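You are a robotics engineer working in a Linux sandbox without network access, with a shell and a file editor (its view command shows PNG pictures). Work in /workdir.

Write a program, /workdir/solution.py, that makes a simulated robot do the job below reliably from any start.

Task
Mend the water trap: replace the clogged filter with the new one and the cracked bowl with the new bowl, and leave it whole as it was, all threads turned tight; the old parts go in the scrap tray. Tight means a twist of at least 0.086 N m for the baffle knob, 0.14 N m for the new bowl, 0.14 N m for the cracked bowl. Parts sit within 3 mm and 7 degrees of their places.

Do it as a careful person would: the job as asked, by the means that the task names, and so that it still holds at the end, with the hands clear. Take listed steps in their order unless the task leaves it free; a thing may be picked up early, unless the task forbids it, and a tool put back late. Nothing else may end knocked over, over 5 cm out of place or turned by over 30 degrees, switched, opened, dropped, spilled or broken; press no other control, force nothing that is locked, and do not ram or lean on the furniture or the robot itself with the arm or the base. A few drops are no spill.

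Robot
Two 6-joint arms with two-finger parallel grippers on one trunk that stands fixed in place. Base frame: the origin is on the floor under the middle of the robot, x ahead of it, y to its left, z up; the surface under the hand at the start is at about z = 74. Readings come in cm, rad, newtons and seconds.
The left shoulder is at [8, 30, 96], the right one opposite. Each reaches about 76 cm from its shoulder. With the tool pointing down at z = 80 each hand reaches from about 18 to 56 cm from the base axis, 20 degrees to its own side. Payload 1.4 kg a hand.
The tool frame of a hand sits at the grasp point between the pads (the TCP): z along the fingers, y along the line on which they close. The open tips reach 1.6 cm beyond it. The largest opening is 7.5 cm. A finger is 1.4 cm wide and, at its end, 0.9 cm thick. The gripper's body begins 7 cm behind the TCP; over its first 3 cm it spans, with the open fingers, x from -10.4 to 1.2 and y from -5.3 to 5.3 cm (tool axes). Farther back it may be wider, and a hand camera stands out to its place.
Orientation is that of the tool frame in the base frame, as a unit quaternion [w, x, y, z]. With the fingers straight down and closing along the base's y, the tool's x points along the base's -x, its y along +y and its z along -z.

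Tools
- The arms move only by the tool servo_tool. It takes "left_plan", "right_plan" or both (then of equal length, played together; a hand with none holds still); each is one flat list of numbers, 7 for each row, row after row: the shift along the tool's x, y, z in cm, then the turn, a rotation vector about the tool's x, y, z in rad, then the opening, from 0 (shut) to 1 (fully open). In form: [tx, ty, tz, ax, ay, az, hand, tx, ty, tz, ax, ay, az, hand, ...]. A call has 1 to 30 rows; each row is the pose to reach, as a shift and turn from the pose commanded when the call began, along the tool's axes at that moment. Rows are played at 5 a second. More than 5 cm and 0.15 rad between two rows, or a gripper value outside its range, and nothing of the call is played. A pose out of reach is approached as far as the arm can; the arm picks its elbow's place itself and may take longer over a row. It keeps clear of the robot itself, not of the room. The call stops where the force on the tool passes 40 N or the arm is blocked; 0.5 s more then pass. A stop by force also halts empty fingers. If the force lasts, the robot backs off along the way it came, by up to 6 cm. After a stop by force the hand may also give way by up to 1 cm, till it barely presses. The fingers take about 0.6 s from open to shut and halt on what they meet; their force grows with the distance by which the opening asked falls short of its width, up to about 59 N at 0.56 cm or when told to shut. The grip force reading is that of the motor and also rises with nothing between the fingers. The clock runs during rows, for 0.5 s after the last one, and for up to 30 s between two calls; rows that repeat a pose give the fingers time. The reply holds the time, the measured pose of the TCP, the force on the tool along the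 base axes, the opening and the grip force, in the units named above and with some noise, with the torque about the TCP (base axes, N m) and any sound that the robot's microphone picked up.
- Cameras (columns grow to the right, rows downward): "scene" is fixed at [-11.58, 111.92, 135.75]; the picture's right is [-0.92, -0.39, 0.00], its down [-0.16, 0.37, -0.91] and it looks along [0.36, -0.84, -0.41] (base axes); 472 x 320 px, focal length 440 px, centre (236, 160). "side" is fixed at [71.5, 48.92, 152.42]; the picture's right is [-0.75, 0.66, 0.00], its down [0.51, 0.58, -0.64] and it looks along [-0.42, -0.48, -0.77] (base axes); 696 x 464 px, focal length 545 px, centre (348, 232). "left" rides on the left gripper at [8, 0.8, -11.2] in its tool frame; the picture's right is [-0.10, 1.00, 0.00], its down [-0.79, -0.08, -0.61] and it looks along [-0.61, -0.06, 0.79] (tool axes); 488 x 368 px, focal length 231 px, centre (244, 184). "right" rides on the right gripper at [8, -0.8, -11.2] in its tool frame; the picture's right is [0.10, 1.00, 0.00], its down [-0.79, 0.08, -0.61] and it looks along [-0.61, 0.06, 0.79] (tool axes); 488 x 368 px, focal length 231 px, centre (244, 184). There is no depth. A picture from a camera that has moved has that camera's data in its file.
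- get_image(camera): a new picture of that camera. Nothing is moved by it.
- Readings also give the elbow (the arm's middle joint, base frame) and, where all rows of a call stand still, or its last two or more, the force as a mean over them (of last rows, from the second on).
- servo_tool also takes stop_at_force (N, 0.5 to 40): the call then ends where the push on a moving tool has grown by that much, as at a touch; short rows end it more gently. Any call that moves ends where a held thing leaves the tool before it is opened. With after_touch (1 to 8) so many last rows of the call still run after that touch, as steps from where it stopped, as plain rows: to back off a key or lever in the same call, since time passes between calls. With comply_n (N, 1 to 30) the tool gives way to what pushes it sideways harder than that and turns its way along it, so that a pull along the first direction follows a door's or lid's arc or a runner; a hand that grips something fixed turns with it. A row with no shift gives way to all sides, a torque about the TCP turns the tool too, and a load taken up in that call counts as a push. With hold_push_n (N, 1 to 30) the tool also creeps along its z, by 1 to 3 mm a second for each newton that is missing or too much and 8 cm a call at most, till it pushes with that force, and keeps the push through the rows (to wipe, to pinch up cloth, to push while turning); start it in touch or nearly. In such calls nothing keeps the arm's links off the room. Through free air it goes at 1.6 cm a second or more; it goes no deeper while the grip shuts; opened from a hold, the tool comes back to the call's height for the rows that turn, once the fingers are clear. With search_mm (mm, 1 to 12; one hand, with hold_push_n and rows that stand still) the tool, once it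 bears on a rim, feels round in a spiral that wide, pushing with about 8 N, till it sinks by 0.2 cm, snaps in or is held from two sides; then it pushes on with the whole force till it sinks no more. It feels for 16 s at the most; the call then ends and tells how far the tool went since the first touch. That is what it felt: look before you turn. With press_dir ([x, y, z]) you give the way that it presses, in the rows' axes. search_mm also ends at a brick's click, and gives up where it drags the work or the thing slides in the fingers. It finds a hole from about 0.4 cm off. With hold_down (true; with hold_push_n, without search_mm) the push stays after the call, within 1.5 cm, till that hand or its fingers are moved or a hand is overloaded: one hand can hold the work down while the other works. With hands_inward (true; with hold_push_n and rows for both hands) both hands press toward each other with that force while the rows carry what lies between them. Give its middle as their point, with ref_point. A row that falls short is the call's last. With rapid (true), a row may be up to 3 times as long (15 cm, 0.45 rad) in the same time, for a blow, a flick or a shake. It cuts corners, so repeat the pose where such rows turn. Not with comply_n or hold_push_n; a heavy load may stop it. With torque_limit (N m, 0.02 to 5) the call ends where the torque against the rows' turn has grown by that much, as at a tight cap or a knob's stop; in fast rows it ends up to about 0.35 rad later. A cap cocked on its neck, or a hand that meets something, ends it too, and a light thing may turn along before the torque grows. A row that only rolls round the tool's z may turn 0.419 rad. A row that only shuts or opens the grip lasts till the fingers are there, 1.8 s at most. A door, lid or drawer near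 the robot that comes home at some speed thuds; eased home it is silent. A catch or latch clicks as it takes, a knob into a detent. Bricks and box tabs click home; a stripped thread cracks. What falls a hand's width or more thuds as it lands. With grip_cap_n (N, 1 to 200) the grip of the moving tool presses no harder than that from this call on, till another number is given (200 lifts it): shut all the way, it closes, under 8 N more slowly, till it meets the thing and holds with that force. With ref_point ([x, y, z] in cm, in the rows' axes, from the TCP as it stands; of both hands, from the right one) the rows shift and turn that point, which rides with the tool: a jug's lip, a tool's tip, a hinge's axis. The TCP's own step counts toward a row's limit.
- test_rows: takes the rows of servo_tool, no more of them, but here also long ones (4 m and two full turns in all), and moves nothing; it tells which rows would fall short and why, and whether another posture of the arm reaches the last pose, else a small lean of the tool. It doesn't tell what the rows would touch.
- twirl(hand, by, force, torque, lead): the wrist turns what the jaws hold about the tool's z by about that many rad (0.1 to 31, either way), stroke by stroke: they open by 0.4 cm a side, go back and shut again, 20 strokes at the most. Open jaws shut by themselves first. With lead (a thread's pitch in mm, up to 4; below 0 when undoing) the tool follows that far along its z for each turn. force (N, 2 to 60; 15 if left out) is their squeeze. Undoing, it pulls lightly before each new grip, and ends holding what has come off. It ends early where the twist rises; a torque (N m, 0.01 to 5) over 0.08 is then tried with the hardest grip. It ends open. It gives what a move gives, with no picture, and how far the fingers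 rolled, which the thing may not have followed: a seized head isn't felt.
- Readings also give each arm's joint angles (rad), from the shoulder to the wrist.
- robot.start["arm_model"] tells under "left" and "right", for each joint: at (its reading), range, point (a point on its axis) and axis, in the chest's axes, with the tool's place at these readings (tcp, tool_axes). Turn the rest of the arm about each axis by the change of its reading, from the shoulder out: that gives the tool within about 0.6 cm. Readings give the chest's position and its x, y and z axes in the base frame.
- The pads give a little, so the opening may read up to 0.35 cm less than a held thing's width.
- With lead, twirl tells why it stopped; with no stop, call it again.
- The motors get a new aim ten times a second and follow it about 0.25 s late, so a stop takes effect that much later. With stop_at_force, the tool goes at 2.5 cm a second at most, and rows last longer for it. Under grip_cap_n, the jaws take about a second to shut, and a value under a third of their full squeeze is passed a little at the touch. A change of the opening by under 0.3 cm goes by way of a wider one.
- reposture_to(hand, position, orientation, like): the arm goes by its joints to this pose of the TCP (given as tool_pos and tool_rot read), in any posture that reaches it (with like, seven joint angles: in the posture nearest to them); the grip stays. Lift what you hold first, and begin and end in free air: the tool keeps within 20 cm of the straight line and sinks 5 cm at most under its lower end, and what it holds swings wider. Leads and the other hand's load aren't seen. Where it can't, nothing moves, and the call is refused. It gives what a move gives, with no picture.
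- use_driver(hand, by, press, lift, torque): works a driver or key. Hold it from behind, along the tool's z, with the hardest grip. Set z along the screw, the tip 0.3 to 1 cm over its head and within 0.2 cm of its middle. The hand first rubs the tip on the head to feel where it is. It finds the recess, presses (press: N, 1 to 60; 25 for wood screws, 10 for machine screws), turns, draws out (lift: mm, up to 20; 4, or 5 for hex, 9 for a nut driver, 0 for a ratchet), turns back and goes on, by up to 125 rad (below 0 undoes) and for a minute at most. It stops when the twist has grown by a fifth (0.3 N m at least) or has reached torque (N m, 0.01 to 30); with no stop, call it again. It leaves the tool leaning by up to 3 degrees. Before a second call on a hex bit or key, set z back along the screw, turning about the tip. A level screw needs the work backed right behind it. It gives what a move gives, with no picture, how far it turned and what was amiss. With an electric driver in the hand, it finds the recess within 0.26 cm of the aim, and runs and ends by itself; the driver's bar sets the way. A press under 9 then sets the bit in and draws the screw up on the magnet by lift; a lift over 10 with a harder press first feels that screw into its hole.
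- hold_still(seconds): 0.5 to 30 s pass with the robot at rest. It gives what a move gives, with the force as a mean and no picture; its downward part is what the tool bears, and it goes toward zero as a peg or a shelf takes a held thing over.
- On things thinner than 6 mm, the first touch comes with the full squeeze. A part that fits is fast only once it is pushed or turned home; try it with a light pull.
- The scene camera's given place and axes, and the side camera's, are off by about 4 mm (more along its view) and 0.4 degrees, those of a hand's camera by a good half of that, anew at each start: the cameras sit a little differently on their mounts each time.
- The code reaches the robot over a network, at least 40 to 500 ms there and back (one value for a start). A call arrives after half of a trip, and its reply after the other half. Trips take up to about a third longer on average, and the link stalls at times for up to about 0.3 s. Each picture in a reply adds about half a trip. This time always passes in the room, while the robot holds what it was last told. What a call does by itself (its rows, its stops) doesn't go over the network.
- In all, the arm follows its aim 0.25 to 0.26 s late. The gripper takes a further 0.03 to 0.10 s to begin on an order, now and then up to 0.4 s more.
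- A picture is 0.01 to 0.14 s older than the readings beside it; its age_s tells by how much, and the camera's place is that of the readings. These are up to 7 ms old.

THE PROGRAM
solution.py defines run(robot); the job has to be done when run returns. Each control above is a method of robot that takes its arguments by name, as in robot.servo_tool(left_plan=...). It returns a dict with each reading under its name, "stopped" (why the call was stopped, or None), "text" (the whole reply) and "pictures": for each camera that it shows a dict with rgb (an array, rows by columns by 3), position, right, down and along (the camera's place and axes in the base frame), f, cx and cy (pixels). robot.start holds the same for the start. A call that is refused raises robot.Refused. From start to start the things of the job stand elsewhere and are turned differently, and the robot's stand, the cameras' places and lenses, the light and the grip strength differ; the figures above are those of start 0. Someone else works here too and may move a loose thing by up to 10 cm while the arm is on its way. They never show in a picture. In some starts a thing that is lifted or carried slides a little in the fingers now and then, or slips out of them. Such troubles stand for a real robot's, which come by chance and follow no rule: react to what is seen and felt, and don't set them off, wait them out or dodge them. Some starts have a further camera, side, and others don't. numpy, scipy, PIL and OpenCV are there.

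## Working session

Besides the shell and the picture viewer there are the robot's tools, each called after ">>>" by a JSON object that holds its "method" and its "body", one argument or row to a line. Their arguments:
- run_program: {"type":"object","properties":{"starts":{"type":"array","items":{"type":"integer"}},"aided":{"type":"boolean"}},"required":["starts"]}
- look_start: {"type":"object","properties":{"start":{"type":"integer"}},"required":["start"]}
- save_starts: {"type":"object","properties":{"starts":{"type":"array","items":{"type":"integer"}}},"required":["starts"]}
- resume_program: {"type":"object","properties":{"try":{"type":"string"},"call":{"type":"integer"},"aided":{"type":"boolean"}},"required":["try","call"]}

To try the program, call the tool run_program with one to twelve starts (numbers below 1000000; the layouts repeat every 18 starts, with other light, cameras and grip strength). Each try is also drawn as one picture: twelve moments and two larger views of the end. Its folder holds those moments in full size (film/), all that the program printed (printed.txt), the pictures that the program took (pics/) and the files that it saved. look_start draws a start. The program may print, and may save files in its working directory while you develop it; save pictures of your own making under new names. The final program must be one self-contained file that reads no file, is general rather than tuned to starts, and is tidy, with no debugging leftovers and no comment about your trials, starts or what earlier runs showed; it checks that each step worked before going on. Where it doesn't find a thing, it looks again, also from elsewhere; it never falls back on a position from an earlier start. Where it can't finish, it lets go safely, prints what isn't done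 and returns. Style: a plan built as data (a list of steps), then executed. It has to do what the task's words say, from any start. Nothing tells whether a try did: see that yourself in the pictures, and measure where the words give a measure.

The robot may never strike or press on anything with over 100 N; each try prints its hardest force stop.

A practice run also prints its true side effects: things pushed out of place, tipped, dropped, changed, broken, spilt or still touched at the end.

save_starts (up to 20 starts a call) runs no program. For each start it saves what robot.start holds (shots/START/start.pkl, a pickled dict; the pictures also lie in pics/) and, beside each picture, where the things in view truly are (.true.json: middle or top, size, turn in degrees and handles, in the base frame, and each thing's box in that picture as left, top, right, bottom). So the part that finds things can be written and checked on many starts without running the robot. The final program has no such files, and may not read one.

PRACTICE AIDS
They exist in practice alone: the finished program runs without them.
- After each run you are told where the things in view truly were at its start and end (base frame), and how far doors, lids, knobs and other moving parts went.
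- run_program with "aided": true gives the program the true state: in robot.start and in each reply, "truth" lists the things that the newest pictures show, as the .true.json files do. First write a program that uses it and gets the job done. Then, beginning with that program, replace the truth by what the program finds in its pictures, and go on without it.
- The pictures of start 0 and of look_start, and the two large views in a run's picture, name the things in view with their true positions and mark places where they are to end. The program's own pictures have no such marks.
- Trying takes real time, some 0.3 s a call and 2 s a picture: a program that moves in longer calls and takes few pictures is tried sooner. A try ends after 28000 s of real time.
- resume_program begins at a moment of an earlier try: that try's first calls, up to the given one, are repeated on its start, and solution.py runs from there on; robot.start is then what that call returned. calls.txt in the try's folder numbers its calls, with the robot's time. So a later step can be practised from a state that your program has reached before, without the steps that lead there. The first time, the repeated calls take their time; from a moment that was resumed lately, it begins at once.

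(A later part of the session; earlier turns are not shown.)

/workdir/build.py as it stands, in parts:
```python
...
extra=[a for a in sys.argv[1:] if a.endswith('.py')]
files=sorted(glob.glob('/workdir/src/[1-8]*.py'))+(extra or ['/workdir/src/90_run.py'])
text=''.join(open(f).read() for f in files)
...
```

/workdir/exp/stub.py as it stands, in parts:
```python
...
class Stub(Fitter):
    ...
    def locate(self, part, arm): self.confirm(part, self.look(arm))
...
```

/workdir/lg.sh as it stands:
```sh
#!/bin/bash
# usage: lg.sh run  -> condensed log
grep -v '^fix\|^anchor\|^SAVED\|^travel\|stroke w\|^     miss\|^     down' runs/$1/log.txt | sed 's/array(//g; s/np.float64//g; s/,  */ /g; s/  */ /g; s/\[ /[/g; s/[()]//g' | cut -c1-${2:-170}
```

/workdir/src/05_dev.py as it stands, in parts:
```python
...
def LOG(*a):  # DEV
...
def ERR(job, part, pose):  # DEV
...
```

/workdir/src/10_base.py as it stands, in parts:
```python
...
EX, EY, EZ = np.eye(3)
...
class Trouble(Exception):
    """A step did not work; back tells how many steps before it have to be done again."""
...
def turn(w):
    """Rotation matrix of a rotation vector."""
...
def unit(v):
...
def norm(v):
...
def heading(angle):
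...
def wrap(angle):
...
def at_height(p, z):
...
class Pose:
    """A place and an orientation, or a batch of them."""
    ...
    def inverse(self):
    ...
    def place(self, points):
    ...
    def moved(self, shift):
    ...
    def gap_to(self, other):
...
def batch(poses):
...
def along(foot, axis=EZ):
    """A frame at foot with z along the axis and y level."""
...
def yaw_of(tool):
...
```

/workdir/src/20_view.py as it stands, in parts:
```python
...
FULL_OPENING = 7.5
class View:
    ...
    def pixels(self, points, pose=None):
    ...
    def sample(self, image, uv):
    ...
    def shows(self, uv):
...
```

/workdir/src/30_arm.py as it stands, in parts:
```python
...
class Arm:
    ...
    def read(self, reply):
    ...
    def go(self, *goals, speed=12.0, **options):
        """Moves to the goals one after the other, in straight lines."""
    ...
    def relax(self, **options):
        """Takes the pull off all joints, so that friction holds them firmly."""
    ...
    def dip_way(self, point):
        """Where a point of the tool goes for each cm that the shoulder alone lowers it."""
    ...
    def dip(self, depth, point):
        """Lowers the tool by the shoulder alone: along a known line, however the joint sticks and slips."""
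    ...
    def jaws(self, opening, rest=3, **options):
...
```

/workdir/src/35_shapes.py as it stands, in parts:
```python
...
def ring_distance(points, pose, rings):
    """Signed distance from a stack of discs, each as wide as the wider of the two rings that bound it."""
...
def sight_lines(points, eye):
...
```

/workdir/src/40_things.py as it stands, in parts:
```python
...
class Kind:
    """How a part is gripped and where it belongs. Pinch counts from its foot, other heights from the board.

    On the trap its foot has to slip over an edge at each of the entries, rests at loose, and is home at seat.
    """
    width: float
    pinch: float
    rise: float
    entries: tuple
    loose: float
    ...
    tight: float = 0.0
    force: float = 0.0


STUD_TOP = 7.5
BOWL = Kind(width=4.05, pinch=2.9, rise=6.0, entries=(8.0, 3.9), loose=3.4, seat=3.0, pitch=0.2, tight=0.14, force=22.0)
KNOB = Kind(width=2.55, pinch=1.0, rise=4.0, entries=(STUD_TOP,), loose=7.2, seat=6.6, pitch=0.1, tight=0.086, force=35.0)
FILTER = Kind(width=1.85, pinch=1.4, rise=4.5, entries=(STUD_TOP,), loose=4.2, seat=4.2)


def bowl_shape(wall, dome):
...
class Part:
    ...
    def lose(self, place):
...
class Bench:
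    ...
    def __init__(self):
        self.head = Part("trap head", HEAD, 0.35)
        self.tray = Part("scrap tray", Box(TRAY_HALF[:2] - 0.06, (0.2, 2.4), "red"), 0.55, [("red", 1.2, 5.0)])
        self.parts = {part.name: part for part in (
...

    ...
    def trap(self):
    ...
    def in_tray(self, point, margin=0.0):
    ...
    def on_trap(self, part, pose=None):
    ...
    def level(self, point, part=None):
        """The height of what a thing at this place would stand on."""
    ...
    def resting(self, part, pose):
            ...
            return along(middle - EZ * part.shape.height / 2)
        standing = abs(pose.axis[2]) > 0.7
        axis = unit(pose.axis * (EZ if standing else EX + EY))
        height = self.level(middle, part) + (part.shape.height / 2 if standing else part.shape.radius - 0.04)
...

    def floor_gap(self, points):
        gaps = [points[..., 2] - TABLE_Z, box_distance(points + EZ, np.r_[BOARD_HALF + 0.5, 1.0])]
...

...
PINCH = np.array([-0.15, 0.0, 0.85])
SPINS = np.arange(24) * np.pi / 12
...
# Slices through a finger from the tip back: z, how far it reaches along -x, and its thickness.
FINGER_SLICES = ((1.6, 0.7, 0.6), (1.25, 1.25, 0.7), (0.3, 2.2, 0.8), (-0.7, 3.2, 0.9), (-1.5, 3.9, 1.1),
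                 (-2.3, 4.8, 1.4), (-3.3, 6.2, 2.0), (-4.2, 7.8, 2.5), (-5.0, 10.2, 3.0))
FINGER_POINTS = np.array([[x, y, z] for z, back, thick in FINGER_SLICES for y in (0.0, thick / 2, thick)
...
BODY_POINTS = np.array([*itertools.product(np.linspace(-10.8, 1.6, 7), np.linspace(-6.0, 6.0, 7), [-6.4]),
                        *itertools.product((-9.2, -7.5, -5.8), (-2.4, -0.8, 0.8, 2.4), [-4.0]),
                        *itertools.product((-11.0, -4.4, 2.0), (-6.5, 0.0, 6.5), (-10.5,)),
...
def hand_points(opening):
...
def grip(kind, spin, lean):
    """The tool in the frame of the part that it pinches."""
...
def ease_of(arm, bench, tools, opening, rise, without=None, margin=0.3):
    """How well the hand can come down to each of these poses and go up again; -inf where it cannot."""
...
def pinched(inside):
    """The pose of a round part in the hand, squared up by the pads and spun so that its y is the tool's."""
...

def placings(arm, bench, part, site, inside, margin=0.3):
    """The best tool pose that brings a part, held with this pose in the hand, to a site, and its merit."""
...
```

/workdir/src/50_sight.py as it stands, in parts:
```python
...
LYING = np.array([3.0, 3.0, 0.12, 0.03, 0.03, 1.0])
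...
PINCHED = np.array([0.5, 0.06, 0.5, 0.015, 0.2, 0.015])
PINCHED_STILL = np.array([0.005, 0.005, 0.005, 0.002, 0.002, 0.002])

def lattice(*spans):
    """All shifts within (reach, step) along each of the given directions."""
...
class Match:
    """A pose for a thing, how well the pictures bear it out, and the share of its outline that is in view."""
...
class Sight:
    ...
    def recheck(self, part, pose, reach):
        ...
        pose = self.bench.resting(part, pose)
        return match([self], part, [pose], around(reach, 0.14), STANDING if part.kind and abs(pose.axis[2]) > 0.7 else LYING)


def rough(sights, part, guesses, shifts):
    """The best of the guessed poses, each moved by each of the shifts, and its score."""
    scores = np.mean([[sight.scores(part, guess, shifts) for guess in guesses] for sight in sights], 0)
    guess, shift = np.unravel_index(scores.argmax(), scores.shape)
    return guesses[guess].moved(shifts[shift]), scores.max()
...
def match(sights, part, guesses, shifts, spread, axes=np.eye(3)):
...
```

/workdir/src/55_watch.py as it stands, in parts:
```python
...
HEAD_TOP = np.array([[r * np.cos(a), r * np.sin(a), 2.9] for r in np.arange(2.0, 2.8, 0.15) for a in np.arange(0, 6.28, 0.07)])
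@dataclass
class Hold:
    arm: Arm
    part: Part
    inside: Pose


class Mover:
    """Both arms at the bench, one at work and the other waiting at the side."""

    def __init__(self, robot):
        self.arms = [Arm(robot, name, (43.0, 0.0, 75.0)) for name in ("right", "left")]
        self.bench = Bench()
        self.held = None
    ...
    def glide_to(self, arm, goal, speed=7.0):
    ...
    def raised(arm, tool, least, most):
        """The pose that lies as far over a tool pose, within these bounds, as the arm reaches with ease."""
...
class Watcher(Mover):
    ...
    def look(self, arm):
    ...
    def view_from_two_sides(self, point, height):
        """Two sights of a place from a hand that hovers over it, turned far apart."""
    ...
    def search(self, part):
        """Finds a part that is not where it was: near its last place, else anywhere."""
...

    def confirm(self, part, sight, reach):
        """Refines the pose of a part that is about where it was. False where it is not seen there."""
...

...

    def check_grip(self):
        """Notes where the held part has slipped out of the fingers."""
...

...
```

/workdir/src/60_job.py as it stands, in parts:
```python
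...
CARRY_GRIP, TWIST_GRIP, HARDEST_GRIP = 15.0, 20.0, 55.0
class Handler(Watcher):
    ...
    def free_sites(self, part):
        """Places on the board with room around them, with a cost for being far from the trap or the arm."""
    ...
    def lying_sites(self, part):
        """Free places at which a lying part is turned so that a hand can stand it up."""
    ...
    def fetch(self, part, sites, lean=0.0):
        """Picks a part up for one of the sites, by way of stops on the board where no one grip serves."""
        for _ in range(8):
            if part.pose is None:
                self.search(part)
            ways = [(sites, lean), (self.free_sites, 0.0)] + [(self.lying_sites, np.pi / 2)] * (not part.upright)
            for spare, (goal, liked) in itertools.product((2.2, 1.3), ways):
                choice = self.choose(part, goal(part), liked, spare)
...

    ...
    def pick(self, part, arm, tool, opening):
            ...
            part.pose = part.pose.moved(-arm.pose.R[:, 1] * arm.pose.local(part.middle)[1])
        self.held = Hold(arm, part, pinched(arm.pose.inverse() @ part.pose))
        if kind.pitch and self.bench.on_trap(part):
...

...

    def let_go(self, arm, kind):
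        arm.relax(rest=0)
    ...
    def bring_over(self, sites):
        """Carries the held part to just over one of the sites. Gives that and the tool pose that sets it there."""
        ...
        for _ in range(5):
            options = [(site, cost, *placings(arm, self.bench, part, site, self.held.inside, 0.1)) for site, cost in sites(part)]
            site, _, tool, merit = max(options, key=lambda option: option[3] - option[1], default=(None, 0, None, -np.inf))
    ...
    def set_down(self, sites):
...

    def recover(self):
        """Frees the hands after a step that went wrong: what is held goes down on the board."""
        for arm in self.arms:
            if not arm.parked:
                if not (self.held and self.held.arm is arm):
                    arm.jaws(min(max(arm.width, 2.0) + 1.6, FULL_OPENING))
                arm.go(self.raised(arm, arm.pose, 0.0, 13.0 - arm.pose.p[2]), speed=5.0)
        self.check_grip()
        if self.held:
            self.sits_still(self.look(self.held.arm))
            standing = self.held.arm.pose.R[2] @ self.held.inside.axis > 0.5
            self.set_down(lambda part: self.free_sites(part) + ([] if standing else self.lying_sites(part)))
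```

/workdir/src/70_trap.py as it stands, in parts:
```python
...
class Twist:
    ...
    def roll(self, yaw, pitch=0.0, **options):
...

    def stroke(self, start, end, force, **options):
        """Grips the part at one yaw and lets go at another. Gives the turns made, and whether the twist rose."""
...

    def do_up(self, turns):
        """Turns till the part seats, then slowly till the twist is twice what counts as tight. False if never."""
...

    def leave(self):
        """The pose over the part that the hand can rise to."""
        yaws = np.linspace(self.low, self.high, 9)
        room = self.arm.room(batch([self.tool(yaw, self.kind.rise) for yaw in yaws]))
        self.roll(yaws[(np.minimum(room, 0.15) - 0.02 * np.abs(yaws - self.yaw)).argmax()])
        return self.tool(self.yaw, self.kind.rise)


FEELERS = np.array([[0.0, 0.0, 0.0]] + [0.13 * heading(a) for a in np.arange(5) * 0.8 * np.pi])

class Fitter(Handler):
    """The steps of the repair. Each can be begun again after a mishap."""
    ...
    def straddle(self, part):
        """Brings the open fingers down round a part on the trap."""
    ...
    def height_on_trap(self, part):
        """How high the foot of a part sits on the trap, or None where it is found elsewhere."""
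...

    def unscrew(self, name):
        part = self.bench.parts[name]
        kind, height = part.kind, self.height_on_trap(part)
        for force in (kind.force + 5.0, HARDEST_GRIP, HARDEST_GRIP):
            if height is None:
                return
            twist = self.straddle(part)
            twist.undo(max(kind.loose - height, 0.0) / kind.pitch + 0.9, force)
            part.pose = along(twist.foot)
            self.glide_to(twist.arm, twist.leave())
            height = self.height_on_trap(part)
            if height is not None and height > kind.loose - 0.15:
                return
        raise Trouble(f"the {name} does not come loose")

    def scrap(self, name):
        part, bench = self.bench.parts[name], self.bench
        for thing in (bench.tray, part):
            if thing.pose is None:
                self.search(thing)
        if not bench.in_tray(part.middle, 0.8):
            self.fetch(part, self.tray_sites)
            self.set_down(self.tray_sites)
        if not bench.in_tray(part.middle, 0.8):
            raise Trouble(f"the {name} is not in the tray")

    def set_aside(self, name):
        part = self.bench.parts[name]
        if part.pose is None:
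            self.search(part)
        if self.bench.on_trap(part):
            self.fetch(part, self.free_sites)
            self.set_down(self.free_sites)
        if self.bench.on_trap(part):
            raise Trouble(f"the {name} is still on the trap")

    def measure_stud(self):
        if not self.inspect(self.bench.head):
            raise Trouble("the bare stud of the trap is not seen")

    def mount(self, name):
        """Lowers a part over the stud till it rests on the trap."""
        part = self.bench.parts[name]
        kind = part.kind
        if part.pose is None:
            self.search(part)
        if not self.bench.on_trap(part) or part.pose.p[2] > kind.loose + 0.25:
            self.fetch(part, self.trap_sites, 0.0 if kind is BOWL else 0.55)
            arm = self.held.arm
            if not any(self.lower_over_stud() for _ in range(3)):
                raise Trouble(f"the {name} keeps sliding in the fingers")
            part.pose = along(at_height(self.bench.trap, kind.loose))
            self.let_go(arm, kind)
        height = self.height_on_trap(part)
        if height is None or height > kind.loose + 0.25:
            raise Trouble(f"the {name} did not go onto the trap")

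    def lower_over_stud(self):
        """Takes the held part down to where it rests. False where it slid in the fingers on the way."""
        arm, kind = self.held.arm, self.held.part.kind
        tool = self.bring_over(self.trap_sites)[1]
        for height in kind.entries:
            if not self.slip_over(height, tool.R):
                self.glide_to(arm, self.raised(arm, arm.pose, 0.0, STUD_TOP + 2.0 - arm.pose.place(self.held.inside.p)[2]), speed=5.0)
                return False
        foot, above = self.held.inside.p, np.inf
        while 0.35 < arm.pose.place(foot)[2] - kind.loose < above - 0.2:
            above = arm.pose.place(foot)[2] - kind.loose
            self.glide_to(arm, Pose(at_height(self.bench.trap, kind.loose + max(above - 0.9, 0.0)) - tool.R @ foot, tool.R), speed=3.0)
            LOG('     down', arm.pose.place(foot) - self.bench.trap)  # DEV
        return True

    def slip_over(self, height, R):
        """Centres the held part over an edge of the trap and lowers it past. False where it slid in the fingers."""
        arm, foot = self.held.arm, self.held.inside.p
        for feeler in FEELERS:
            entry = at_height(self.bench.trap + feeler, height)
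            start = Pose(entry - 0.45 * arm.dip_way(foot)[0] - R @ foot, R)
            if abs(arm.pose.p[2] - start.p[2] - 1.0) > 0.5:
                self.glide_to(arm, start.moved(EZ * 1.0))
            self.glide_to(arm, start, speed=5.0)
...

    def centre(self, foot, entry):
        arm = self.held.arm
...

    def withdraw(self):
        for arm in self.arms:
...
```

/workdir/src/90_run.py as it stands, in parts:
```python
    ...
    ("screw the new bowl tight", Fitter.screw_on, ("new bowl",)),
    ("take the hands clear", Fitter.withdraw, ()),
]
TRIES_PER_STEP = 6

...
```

```bash
cd /workdir && rm -rf old/src_ctx6a && cp -r src old/src_ctx6a && python3 - <<'E'
import re
def sub(f,a,b,n=1):
    s=open(f).read(); assert s.count(a)>=1,(f,a); assert n!=1 or s.count(a)==1,(f,a,s.count(a)); open(f,'w').write(s.replace(a,b))
def between(f,a,b,new):
    s=open(f).read(); i=s.index(a); j=s.index(b,i) if b else len(s); open(f,'w').write(s[:i]+new+s[j:])
T='src/40_things.py'
sub(T,'''(0.3, 2.2, 0.8), (-0.7, 3.2, 0.9), (-1.5, 3.9, 1.1),
                 (-2.3, 4.8, 1.4), (-3.3, 6.2, 2.0), (-4.2, 7.8, 2.5), (-5.0, 10.2, 3.0))''','''(0.3, 2.4, 0.8), (-0.6, 4.4, 0.9), (-1.5, 6.2, 1.1),
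                 (-2.3, 6.6, 1.4), (-3.3, 7.4, 2.0), (-4.2, 8.6, 2.5), (-5.2, 10.2, 3.0))''')
sub(T,'(-9.2, -7.5, -5.8), (-2.4, -0.8, 0.8, 2.4), [-4.0]','(-8.8, -7.3, -5.8), (-2.4, -0.8, 0.8, 2.4), [-4.2]')
sub(T,'(0.2, 2.4), "red"), 0.55,','(0.2, 2.4), "red"), 0.42,')
sub(T,'''    On the trap its foot has to slip over an edge at each of the entries, rests at loose, and is home at seat.
''','''    On the trap its foot has to slip over an edge at each of the entries, rests at loose, and is home at seat.
    Lying on its side, its axis falls by slope.
''')
sub(T,'''    force: float = 0.0
''','''    force: float = 0.0
    slope: float = 0.0
''')
sub(T,'''BOWL = Kind(width=4.05, pinch=2.9, rise=6.0, entries=(8.0, 3.9), loose=3.4, seat=3.0, pitch=0.2, tight=0.14, force=22.0)
KNOB = Kind(width=2.55, pinch=1.0, rise=4.0, entries=(STUD_TOP,), loose=7.2, seat=6.6, pitch=0.1, tight=0.086, force=35.0)
''','''BOWL = Kind(width=4.05, pinch=2.9, rise=6.0, entries=(8.0, 3.9), loose=3.4, seat=3.0,
            pitch=0.2, tight=0.14, force=22.0, slope=0.03)
KNOB = Kind(width=2.55, pinch=1.0, rise=4.0, entries=(STUD_TOP,), loose=7.2, seat=6.6,
            pitch=0.1, tight=0.086, force=35.0)
''')
between(T,'        standing = abs(pose.axis[2]) > 0.7\n','    def floor_gap','''        if abs(pose.axis[2]) > 0.7:
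            axis, height = unit(pose.axis * EZ), part.shape.height / 2
        else:
            axis = unit(unit(at_height(pose.axis, 0.0)) - EZ * part.kind.slope)
            height = part.shape.radius - 2.6 * part.kind.slope
        return along(at_height(middle, self.level(middle, part) + height) - axis * part.shape.height / 2, axis)

''')
between(T,'def placings(','','''def placings(arm, bench, part, site, inside, held=False):
    """The best tool pose that brings a part with this pose in the hand to a site, and its merit.

    On the bench it may be set down a little tipped; once it is held, any way that gets it down will do.
    """
    kind, tips = part.kind, np.zeros(1)
    if site.axis[2] > 0.95 and site.p[2] < 1.0:
        tips = np.array([0.0, 0.25, -0.25] + [0.6, -0.6, 1.1, -1.1] * held)
    stands = batch([Pose(EZ * part.shape.radius * abs(np.sin(tip)), turn(EZ * spin) @ turn(EY * tip))
                    for tip in tips for spin in SPINS])
    tools = site @ stands @ inside.inverse()
    drop = np.clip(0.13 - bench.floor_gap(tools.place(hand_points(kind.width + 1.6))).min(-1), 0.0, 1.5 if held else 0.1)
    tools = tools.moved(EZ * drop[:, None])
    merit = ease_of(arm, bench, tools, kind.width + 1.6, kind.rise, part, 0.1 if held else 0.3)
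    merit -= 8 * np.abs(np.repeat(tips, len(SPINS))) + 3 * drop + 0.1 * np.abs(wrap(yaw_of(tools) - arm.yaw))
    return tools[merit.argmax()], merit.max()
''')
S='src/50_sight.py'
sub(S,'PINCHED_STILL = np.array([0.005, 0.005, 0.005, 0.002, 0.002, 0.002])','''SUNK = np.array([0.05, 0.05, 0.5, 0.015, 0.015, 0.015])
ACROSS = np.array([0.3, 0.3, 0.003, 0.002, 0.002, 0.002])''')
sub(S,'''abs(pose.axis[2]) > 0.7 else LYING)
''','''abs(pose.axis[2]) > 0.7 else LYING)

    def across(self, part, pose):
        """The match for a part that may have shifted a little across the line of sight."""
        ray = along(np.zeros(3), pose.place(EZ * part.shape.height / 2) - self.view.pose.p).R
        return match([self], part, [pose], lattice((ray[:, 0], 0.24, 0.08), (ray[:, 1], 0.24, 0.08)), ACROSS, ray)
''')
W='src/55_watch.py'
sub(W,'''class Hold:
    arm: Arm
    part: Part
    inside: Pose
''','''class Hold:
    """A part in a hand: its pose there, how the hand's camera first saw it, and whether it has slid since."""
    arm: Arm
    part: Part
    inside: Pose
    seen: Match
    slid: bool = False

    @property
    def pose(self):
        return self.arm.pose @ self.inside
''')
between(W,'    def check_grip(self):','','''    def note_hold(self, arm, part, pose, sight):
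        """Notes that a hand has a part with this pose, and how that looks from its camera."""
        inward, seen = sight.view.tool.inverse(), sight.across(part, pose)
        self.held = Hold(arm, part, pinched(inward @ pose), Match(inward @ (seen.pose or pose), seen.quality))
        part.lose(pose.p)

    def check_grip(self):
        """Notes where the held part has slipped out of the fingers."""
        held = self.held
        if held and held.arm.width < 0.45 * held.part.kind.width:
            self.held = None
            held.part.lose(held.arm.pose.p)
            raise Trouble(f"the {held.part.name} slipped out of the fingers")

    def sits_still(self, sight):
        """Whether the held part sits in the fingers as it did; where not, its new pose is taken."""
        self.check_grip()
        held, tool = self.held, sight.view.tool
        part, before = held.part, tool @ held.seen.pose
        same = sight.across(part, before)
        LOG('   in hand', part.name, 'q %.2f of %.2f' % (same.quality, held.seen.quality), same.pose and 'shift %.2f' % norm(same.pose.p - before.p), 'err', ERR(self, part, tool @ held.inside), 'w %.2f' % held.arm.width)  # DEV
        if same.quality > 0.45 * held.seen.quality and norm(same.pose.p - before.p) < 0.09:
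            return True
        sunk = match([sight], part, [before], lattice((EZ, 1.4, 0.1)) - EZ * 0.8, SUNK)
        tips = [tool @ Pose(PINCH - R @ PINCH, R) @ held.inside for R in (turn(EY * a) for a in np.arange(-4, 5) * 0.13)]
        shifts = lattice((tool.R[:, 0], 1.0, 0.17), (tool.R[:, 2], 1.5, 0.17)) - EZ * 0.5
        tipped = match([sight], part, tips, shifts, PINCHED, tool.R)
        found = tipped if tipped.quality > sunk.quality + 0.12 else sunk
        LOG('SLID?', part.name, 'sunk %.2f tipped %.2f' % (sunk.quality, tipped.quality), found.pose and (before.gap_to(found.pose), ERR(self, part, found.pose)))  # DEV
        if found.quality < max(0.5 * part.enough, same.quality - 0.1):
            return True
        self.note_hold(held.arm, part, found.pose, sight)
        self.held.slid = True
        return False

    def head_follows(self, before, after):
        """Whether the trap's head stays put in the picture, though the hand has risen."""
        points = self.bench.trap + HEAD_TOP
        part, pose = after.load
        points = points[ring_distance(sight_lines(points, after.view.pose.p), pose, part.shape.rings).min(1) > 0.3]
        first, second = before.view.pixels(points), after.view.pixels(points)
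        seen = before.view.shows(first) & after.view.shows(second)
        patch = before.view.sample(before.sharp, first[seen])
        still, risen = (np.abs(after.view.sample(after.sharp, uv[seen]) - patch).sum() for uv in (second, first))
        LOG('   head', seen.sum(), 'still %.1f risen %.1f' % (still, risen), 'rise', after.view.tool.p - before.view.tool.p, ERR(self, self.bench.head, self.bench.head.pose))  # DEV
        return seen.sum() > 30 and risen < 0.85 * still
''')
J='src/60_job.py'
sub(J,'''        for _ in range(8):
            if part.pose is None:
                self.search(part)
            ways = [(sites, lean), (self.free_sites, 0.0)] + [(self.lying_sites, np.pi / 2)] * (not part.upright)
''','''        for attempt in range(6):
            if self.held:
                if self.held.part is part and not attempt:
                    return
                self.set_down(self.free_sites)
            if part.pose is None:
                self.search(part)
            ways = [(sites, lean if attempt < 3 else 0.0), (self.free_sites, 0.0)]
            ways += [(self.lying_sites, np.pi / 2)] * (not part.upright)
''')
between(J,'        self.held = Hold(arm, part, pinched(arm.pose.inverse() @ part.pose))','    def let_go','''        threaded = kind.pitch and self.bench.on_trap(part)
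        self.note_hold(arm, part, part.pose, before)
        if threaded and not self.comes_free(before):
            self.leave_on_trap()
            raise Trouble(f"the {part.name} is still on its thread", back=1)
        self.lift(tool.p[2] + kind.rise)
        return True

    def lift(self, height):
        arm = self.held.arm
        self.glide_to(arm, Pose(at_height(arm.pose.p, height), arm.pose.R), speed=5.0)
        self.sits_still(self.look(arm))

    def comes_free(self, before):
        """Lifts the held part a little off the trap. False, and down again, where the whole trap comes along."""
        arm = self.held.arm
        down = arm.pose
        for _ in range(3):
            if arm.pose.p[2] < down.p[2] + 0.45:
                self.glide_to(arm, arm.pose.moved(EZ * 0.75), speed=3.0)
        if not self.head_follows(before, self.look(arm)):
            return True
        self.glide_to(arm, down, speed=3.0)
        return False

    def leave_on_trap(self):
        held = self.held
        held.part.pose = along(at_height(self.bench.trap, held.part.kind.loose))
        self.let_go(held.arm, held.part.kind)

''')
sub(J,'site, self.held.inside, 0.1))','site, self.held.inside, True))')
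between(J,'    def recover(self):','','''    def recover(self):
        """Frees the hands after a step that went wrong: what is held goes down on the board."""
        self.check_grip()
        held = self.held
        if held and held.part.kind.pitch and self.bench.on_trap(held.part, held.pose):
            if held.pose.p[2] < held.part.kind.entries[-1] + 0.5 and not self.comes_free(self.look(held.arm)):
                self.leave_on_trap()
        for arm in self.arms:
            if not arm.parked:
                if not (self.held and self.held.arm is arm):
                    arm.jaws(min(max(arm.width, 2.0) + 1.6, FULL_OPENING))
                near_trap = norm((arm.pose.p - self.bench.trap)[:2]) < 3.0 if self.bench.head.pose else False
                arm.go(self.raised(arm, arm.pose, 0.0, (13.0 if near_trap else 8.0) - arm.pose.p[2]), speed=5.0)
        if self.held:
            self.sits_still(self.look(self.held.arm))
            standing = self.held.pose.axis[2] > 0.5
            self.set_down(lambda part: self.free_sites(part) + ([] if standing else self.lying_sites(part)))
''')
R='src/70_trap.py'
between(R,'    def stroke(self','    def do_up','''    def wind(self, start, end, force, **options):
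        """Grips the part at one yaw and turns it to another. Gives the turns made, and whether the twist rose."""
        arm = self.arm
        if not self.roll(start):
            raise Trouble(f"the {arm.name} hand was stopped beside the trap: {arm.stopped}")
        arm.jaws(0.0, grip_cap_n=force)
        if abs(arm.width - self.kind.width) > 0.6:
            raise Trouble("the fingers missed what they were to turn")
        self.roll(end, self.kind.pitch, **options)
        LOG('   stroke w %.2f' % arm.width, 'rolled %.2f' % (self.yaw - start), self.tool(end).gap_to(arm.pose)[:3], 'lag %.0f' % (1000 * (arm.aim - arm.q)[5]), arm.reply[arm.name + '_ft_torque'])  # DEV
        return abs(self.yaw - start) / (2 * np.pi), "torque" in (arm.stopped or "")

    def release(self):
        self.arm.jaws(self.kind.width + 1.8)

    def stroke(self, start, end, force, **options):
        outcome = self.wind(start, end, force, **options)
        self.release()
        return outcome

    def undo(self, turns, force):
        """Breaks the thread loose with a short, firm stroke and makes the rest of the turns with long ones."""
        if turns > 0.15:
            turns -= self.stroke(self.middle - 0.4, self.middle + 0.4, force, speed=5.0)[0]
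        count = int(np.ceil(2 * np.pi * turns / (self.high - self.low) - 0.1))
        for _ in range(count):
            half = min(np.pi * turns / count, (self.high - self.low) / 2)
            self.stroke(self.middle - half, self.middle + half, max(TWIST_GRIP, force - 15.0))
            self.arm.look()

''')
sub(R,'''    def leave(self):
        """The pose over the part that the hand can rise to."""
        yaws = np.linspace(self.low, self.high, 9)
        room = self.arm.room(batch([self.tool(yaw, self.kind.rise) for yaw in yaws]))
        self.roll(yaws[(np.minimum(room, 0.15) - 0.02 * np.abs(yaws - self.yaw)).argmax()])
        return self.tool(self.yaw, self.kind.rise)
''','''    def rising_yaw(self, near):
        """The yaw nearest to this one at which the hand can rise off the trap."""
        yaws = np.linspace(self.low, self.high, 17)
        room = self.arm.room(batch([self.tool(yaw, self.kind.rise) for yaw in yaws]))
        return yaws[(np.minimum(room, 0.08) - 0.02 * np.abs(yaws - near)).argmax()]

    def leave(self):
        """The pose over the part that the hand can rise to."""
        self.roll(self.rising_yaw(self.yaw))
        return self.tool(self.yaw, self.kind.rise)
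''')
sub(R,'[0.13 * heading(a) for a in np.arange(5) * 0.8 * np.pi])','[0.19 * heading(k * np.pi / 3) for k in (0, 3, 1, 4, 2, 5)])')
between(R,'    def unscrew(self','    def measure_stud','''    def unscrew(self, name):
        """Undoes a part's thread and lifts it off; it is not let go once it may be loose."""
        part = self.bench.parts[name]
        kind = part.kind
        for force in (kind.force + 5.0, HARDEST_GRIP):
            height = self.height_on_trap(part)
            if height is None:
                return
            twist = self.straddle(part)
            twist.undo((kind.loose - max(height, kind.seat)) / kind.pitch - 0.35, force)
            if any(self.twist_off(twist, part) for _ in range(3)):
                return
            self.glide_to(twist.arm, twist.leave())
        raise Trouble(f"the {name} does not come loose")

    def twist_off(self, twist, part):
        """Makes one more stroke and takes the part up. False where its thread still holds."""
        arm = twist.arm
        twist.wind(twist.low, twist.rising_yaw(twist.high), TWIST_GRIP)
        before = self.look(arm)
        pose = arm.pose @ grip(part.kind, 0.0, twist.lean).inverse()
        self.note_hold(arm, part, before.across(part, pose).pose or pose, before)
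        if self.comes_free(before):
            self.lift(twist.tool(0.0).p[2] + part.kind.rise)
            return True
        twist.release()
        self.held, part.pose = None, along(twist.foot)
        return False

    def scrap(self, name):
        part, bench = self.bench.parts[name], self.bench
        if bench.tray.pose is None:
            self.search(bench.tray)
        self.locate(part)
        if self.held or not bench.in_tray(part.middle, 0.8):
            self.fetch(part, self.tray_sites)
            self.set_down(self.tray_sites)
        if not bench.in_tray(part.middle, 0.8):
            raise Trouble(f"the {name} is not in the tray")

    def set_aside(self, name):
        part = self.bench.parts[name]
        self.locate(part)
        if self.held or self.bench.on_trap(part):
            self.fetch(part, self.free_sites)
            self.set_down(self.free_sites)
        if self.bench.on_trap(part):
            raise Trouble(f"the {name} is still on the trap")

''')
between(R,'    def mount(self','    def centre(self','''    def mount(self, name):
        """Lowers a part over the stud till it rests on the trap."""
        part = self.bench.parts[name]
        kind = part.kind
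        self.locate(part)
        if not self.bench.on_trap(part) or part.pose.p[2] > kind.loose + 0.25:
            self.fetch(part, self.trap_sites, 0.0 if kind is BOWL else 0.3)
            self.lower_over_stud()
            self.leave_on_trap()
        height = self.height_on_trap(part)
        if height is None or height > kind.loose + 0.25:
            raise Trouble(f"the {name} did not go onto the trap")

    def insist_on_grip(self):
        """A part that has slid in the fingers is no longer known finely enough for the stud."""
        if self.held.slid:
            raise Trouble(f"the {self.held.part.name} slid in the fingers and needs a new grip")

    def lower_over_stud(self):
        """Takes the held part down to where it rests."""
        self.insist_on_grip()
        arm, kind, foot = self.held.arm, self.held.part.kind, self.held.inside.p
        R = self.bring_over(self.trap_sites)[1].R
        for height in kind.entries:
            if not any(self.slips_over(at_height(self.bench.trap + feeler, height), R) for feeler in FEELERS):
                raise Trouble(f"the {self.held.part.name} does not go over the stud")
        above = np.inf
        while 0.35 < self.held.pose.p[2] - kind.loose < above - 0.2:
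            above = self.held.pose.p[2] - kind.loose
            self.glide_to(arm, Pose(at_height(self.bench.trap, kind.loose + max(above - 0.9, 0.0)) - R @ foot, R), speed=3.0)
            LOG('     down', arm.pose.place(foot) - self.bench.trap)  # DEV

    def slips_over(self, entry, R):
        """Centres the held part's foot over a point and lowers it. False where it comes down on an edge there."""
        self.insist_on_grip()
        arm, foot = self.held.arm, self.held.inside.p
        start = Pose(entry - 0.45 * arm.dip_way(foot)[0] - R @ foot, R)
        if abs(arm.pose.p[2] - start.p[2] - 1.0) > 0.5:
            self.glide_to(arm, start.moved(EZ * 1.0))
        self.glide_to(arm, start, speed=5.0)
        arm.relax(rest=0)
        for _ in range(2):
            self.sits_still(self.look(arm))
            self.insist_on_grip()
            self.centre(foot, entry)
        for push in (0.55, 1.0):
            if self.held.pose.p[2] > entry[2] - 0.17:
                arm.dip(self.held.pose.p[2] - entry[2] + push, foot)
                LOG('     dipped', arm.pose.place(foot) - entry)  # DEV
        sight = self.look(arm)
        self.sits_still(sight)
        self.insist_on_grip()
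        return self.held.pose.p[2] < entry[2] - 0.15 or bool(self.held.part.kind.pitch) and not self.comes_free(sight)

''')
sub(R,'''    def withdraw(self):''','''    def check_scrap(self):
        """Makes sure that the tray stands where it was and holds both old parts."""
        bench = self.bench
        sights = self.view_from_two_sides(bench.tray.middle, 13.0)
        if not any(self.confirm(bench.tray, sight, 0.7) for sight in sights):
            self.search(bench.tray)
        for name in ("cracked bowl", "clogged filter"):
            self.scrap(name)

    def withdraw(self):''')
sub(W,'''    def confirm(self, part, sight, reach):''','''    def locate(self, part):
        if part.pose is None and not (self.held and self.held.part is part):
            self.search(part)

    def confirm(self, part, sight, reach):''')
P='src/90_run.py'
sub(P,'''    ("take the hands clear", Fitter.withdraw, ()),''','''    ("check that the old parts are in the tray", Fitter.check_scrap, ()),
    ("take the hands clear", Fitter.withdraw, ()),''')
sub(P,'TRIES_PER_STEP = 6','TRIES_PER_STEP = 7')
E
python3 build.py && python3 -c "import solution"
```

```text
(no output)
```

```bash
cd /workdir && python3 - <<'E'
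f='src/70_trap.py'; s=open(f).read()
a='''        sights = self.view_from_two_sides(bench.tray.middle, 13.0)
        if not any(self.confirm(bench.tray, sight, 0.7) for sight in sights):
            self.search(bench.tray)
'''
b='''        self.search(bench.tray)
'''
assert a in s; open(f,'w').write(s.replace(a,b))
E
python3 build.py && python3 -c "import solution"
```

```text
(no output)
```

>>> {"method": "run_program", "body": {
  "starts": [4,6,16,0],
  "aided": true
}}

```text
start 4: the program ran to its end; ended at 1365 s after 465 calls; force stops 0; side effects: none; picture: runs/029_start4/film.png
truly, at the start (base frame, cm): new filter middle [42.9, -3.0, 76.2], turned -83.0 degrees; new bowl middle [45.6, 28.6, 77.6], turned 124.0 degrees; cracked bowl middle [40.5, 6.5, 81.6], turned -90.0 degrees; scrap tray top [52.2, 10.7, 75.4], turned 172.0 degrees; water trap head middle [40.0, 6.5, 78.7], turned -90.0 degrees; repair board middle [45.5, 5.0, 75.0], turned -90.0 degrees; scrap tray middle [52.2, 10.7, 76.2], turned 172.0 degrees
truly, at the end (base frame, cm): swirl vane middle [40.5, 6.5, 78.6], turned -92.0 degrees; new filter middle [40.5, 6.5, 80.4], turned -85.0 degrees; baffle knob middle [40.5, 6.5, 82.3], turned -68.0 degrees; new bowl middle [40.5, 6.5, 81.6], turned 123.0 degrees; clogged filter middle [50.3, 8.1, 76.6], turned -170.0 degrees; cracked bowl middle [52.7, 14.3, 79.0], turned -65.0 degrees; scrap tray top [52.2, 10.7, 75.4], turned 171.0 degrees
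The water trap is mended.

start 6: the program ran to its end; ended at 1538 s after 626 calls; force stops 0; side effects: none; picture: runs/029_start6/film.png
truly, at the start (base frame, cm): new filter middle [38.6, 3.2, 76.2], turned -84.0 degrees; new bowl middle [36.9, 26.2, 76.1], turned 1.0 degrees; cracked bowl middle [45.5, 1.5, 81.6], turned -90.0 degrees; scrap tray top [46.0, -13.0, 75.4], turned -90.0 degrees; scrap tray middle [46.0, -13.0, 76.2], turned -90.0 degrees; water trap head middle [45.0, 1.5, 78.7], turned -90.0 degrees; repair board middle [50.5, 0.0, 75.0], turned -90.0 degrees
truly, at the end (base frame, cm): swirl vane middle [45.5, 1.6, 78.6], turned -93.0 degrees; new filter middle [45.5, 1.5, 80.4], turned -86.0 degrees; baffle knob middle [45.5, 1.5, 82.3], turned -66.0 degrees; new bowl middle [45.5, 1.5, 81.6], turned -171.0 degrees; clogged filter middle [48.2, -12.9, 76.6], turned -120.0 degrees; cracked bowl middle [42.0, -11.9, 79.0], turned 23.0 degrees; scrap tray top [46.0, -13.0, 75.4], turned -90.0 degrees; scrap tray middle [46.0, -13.0, 76.2], turned -90.0 degrees
Trouble while trying to put the baffle knob on the stud: the baffle knob does not go over the stud
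The water trap is mended.

start 16: the program ran to its end; ended at 655 s after 237 calls; force stops 0; side effects: none; picture: runs/029_start16/film.png
truly, at the start (base frame, cm): new filter middle [22.9, 14.7, 75.2], turned -39.0 degrees; new bowl middle [26.4, 5.6, 78.6], turned -175.0 degrees; cracked bowl middle [35.5, 6.5, 81.6], turned -90.0 degrees; scrap tray top [36.0, -8.0, 75.4], turned -90.0 degrees; scrap tray middle [36.0, -8.0, 76.2], turned -90.0 degrees; water trap head middle [35.0, 6.5, 78.7], turned -90.0 degrees; repair board middle [40.5, 5.0, 75.0], turned -90.0 degrees; trap leaflet middle [69.5, 5.0, 87.3], turned -90.0 degrees
truly, at the end (base frame, cm): swirl vane middle [35.5, 6.4, 78.6], turned -90.0 degrees; new filter middle [22.9, 14.7, 75.2], turned -39.0 degrees; baffle knob middle [35.2, 16.9, 75.7], turned -16.0 degrees; new bowl middle [26.4, 5.6, 78.6], turned -175.0 degrees; clogged filter middle [38.6, -7.7, 76.6], turned 0.0 degrees; cracked bowl middle [31.8, -8.0, 79.0], turned 4.0 degrees; scrap tray top [36.0, -8.0, 75.4], turned -90.0 degrees; water trap head middle [35.0, 6.5, 78.7], turned -90.0 degrees; scrap tray middle [36.0, -8.0, 76.2], turned -90.0 degrees
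Trouble while trying to put the new filter on the stud: neither hand can take the new filter where it is
Trouble while trying to put the new filter on the stud: neither hand can take the new filter where it is
Trouble while trying to put the new filter on the stud: neither hand can take the new filter where it is
Trouble while trying to put the new filter on the stud: neither hand can take the new filter where it is
Trouble while trying to put the new filter on the stud: neither hand can take the new filter where it is
Trouble while trying to put the new filter on the stud: neither hand can take the new filter where it is
Trouble while trying to put the new filter on the stud: neither hand can take the new filter where it is
Not done: put the new filter on the stud; put the baffle knob on the stud; screw the baffle knob tight; put the new bowl on the trap; screw the new bowl tight; check that the old parts are in the tray; take the hands clear

start 0: the program ran to its end; ended at 1197 s after 420 calls; force stops 0; side effects: none; picture: runs/029_start0/film.png
truly, at the start (base frame, cm): new filter middle [27.9, 35.4, 75.2], turned -115.0 degrees; new bowl middle [24.7, 21.6, 78.6], turned 123.0 degrees; cracked bowl middle [30.5, 11.5, 81.6], turned -90.0 degrees; scrap tray top [31.0, -3.0, 75.4], turned -90.0 degrees; scrap tray middle [31.0, -3.0, 76.2], turned -90.0 degrees; water trap head middle [30.0, 11.5, 78.7], turned -90.0 degrees; repair board middle [35.5, 10.0, 75.0], turned -90.0 degrees; trap leaflet middle [65.9, 9.9, 87.3], turned -91.0 degrees
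truly, at the end (base frame, cm): swirl vane middle [30.5, 11.5, 78.6], turned -91.0 degrees; new filter middle [30.5, 11.5, 80.4], turned -117.0 degrees; baffle knob middle [30.5, 11.5, 82.3], turned -83.0 degrees; new bowl middle [30.5, 11.5, 81.6], turned 123.0 degrees; clogged filter middle [29.1, -4.5, 76.6], turned -119.0 degrees; cracked bowl middle [36.1, -2.0, 79.0], turned -139.0 degrees; scrap tray top [31.1, -3.0, 75.4], turned -90.0 degrees; water trap head middle [30.1, 11.5, 78.7], turned -91.0 degrees; repair board middle [35.5, 10.0, 75.0], turned -90.0 degrees
The water trap is mended.
```

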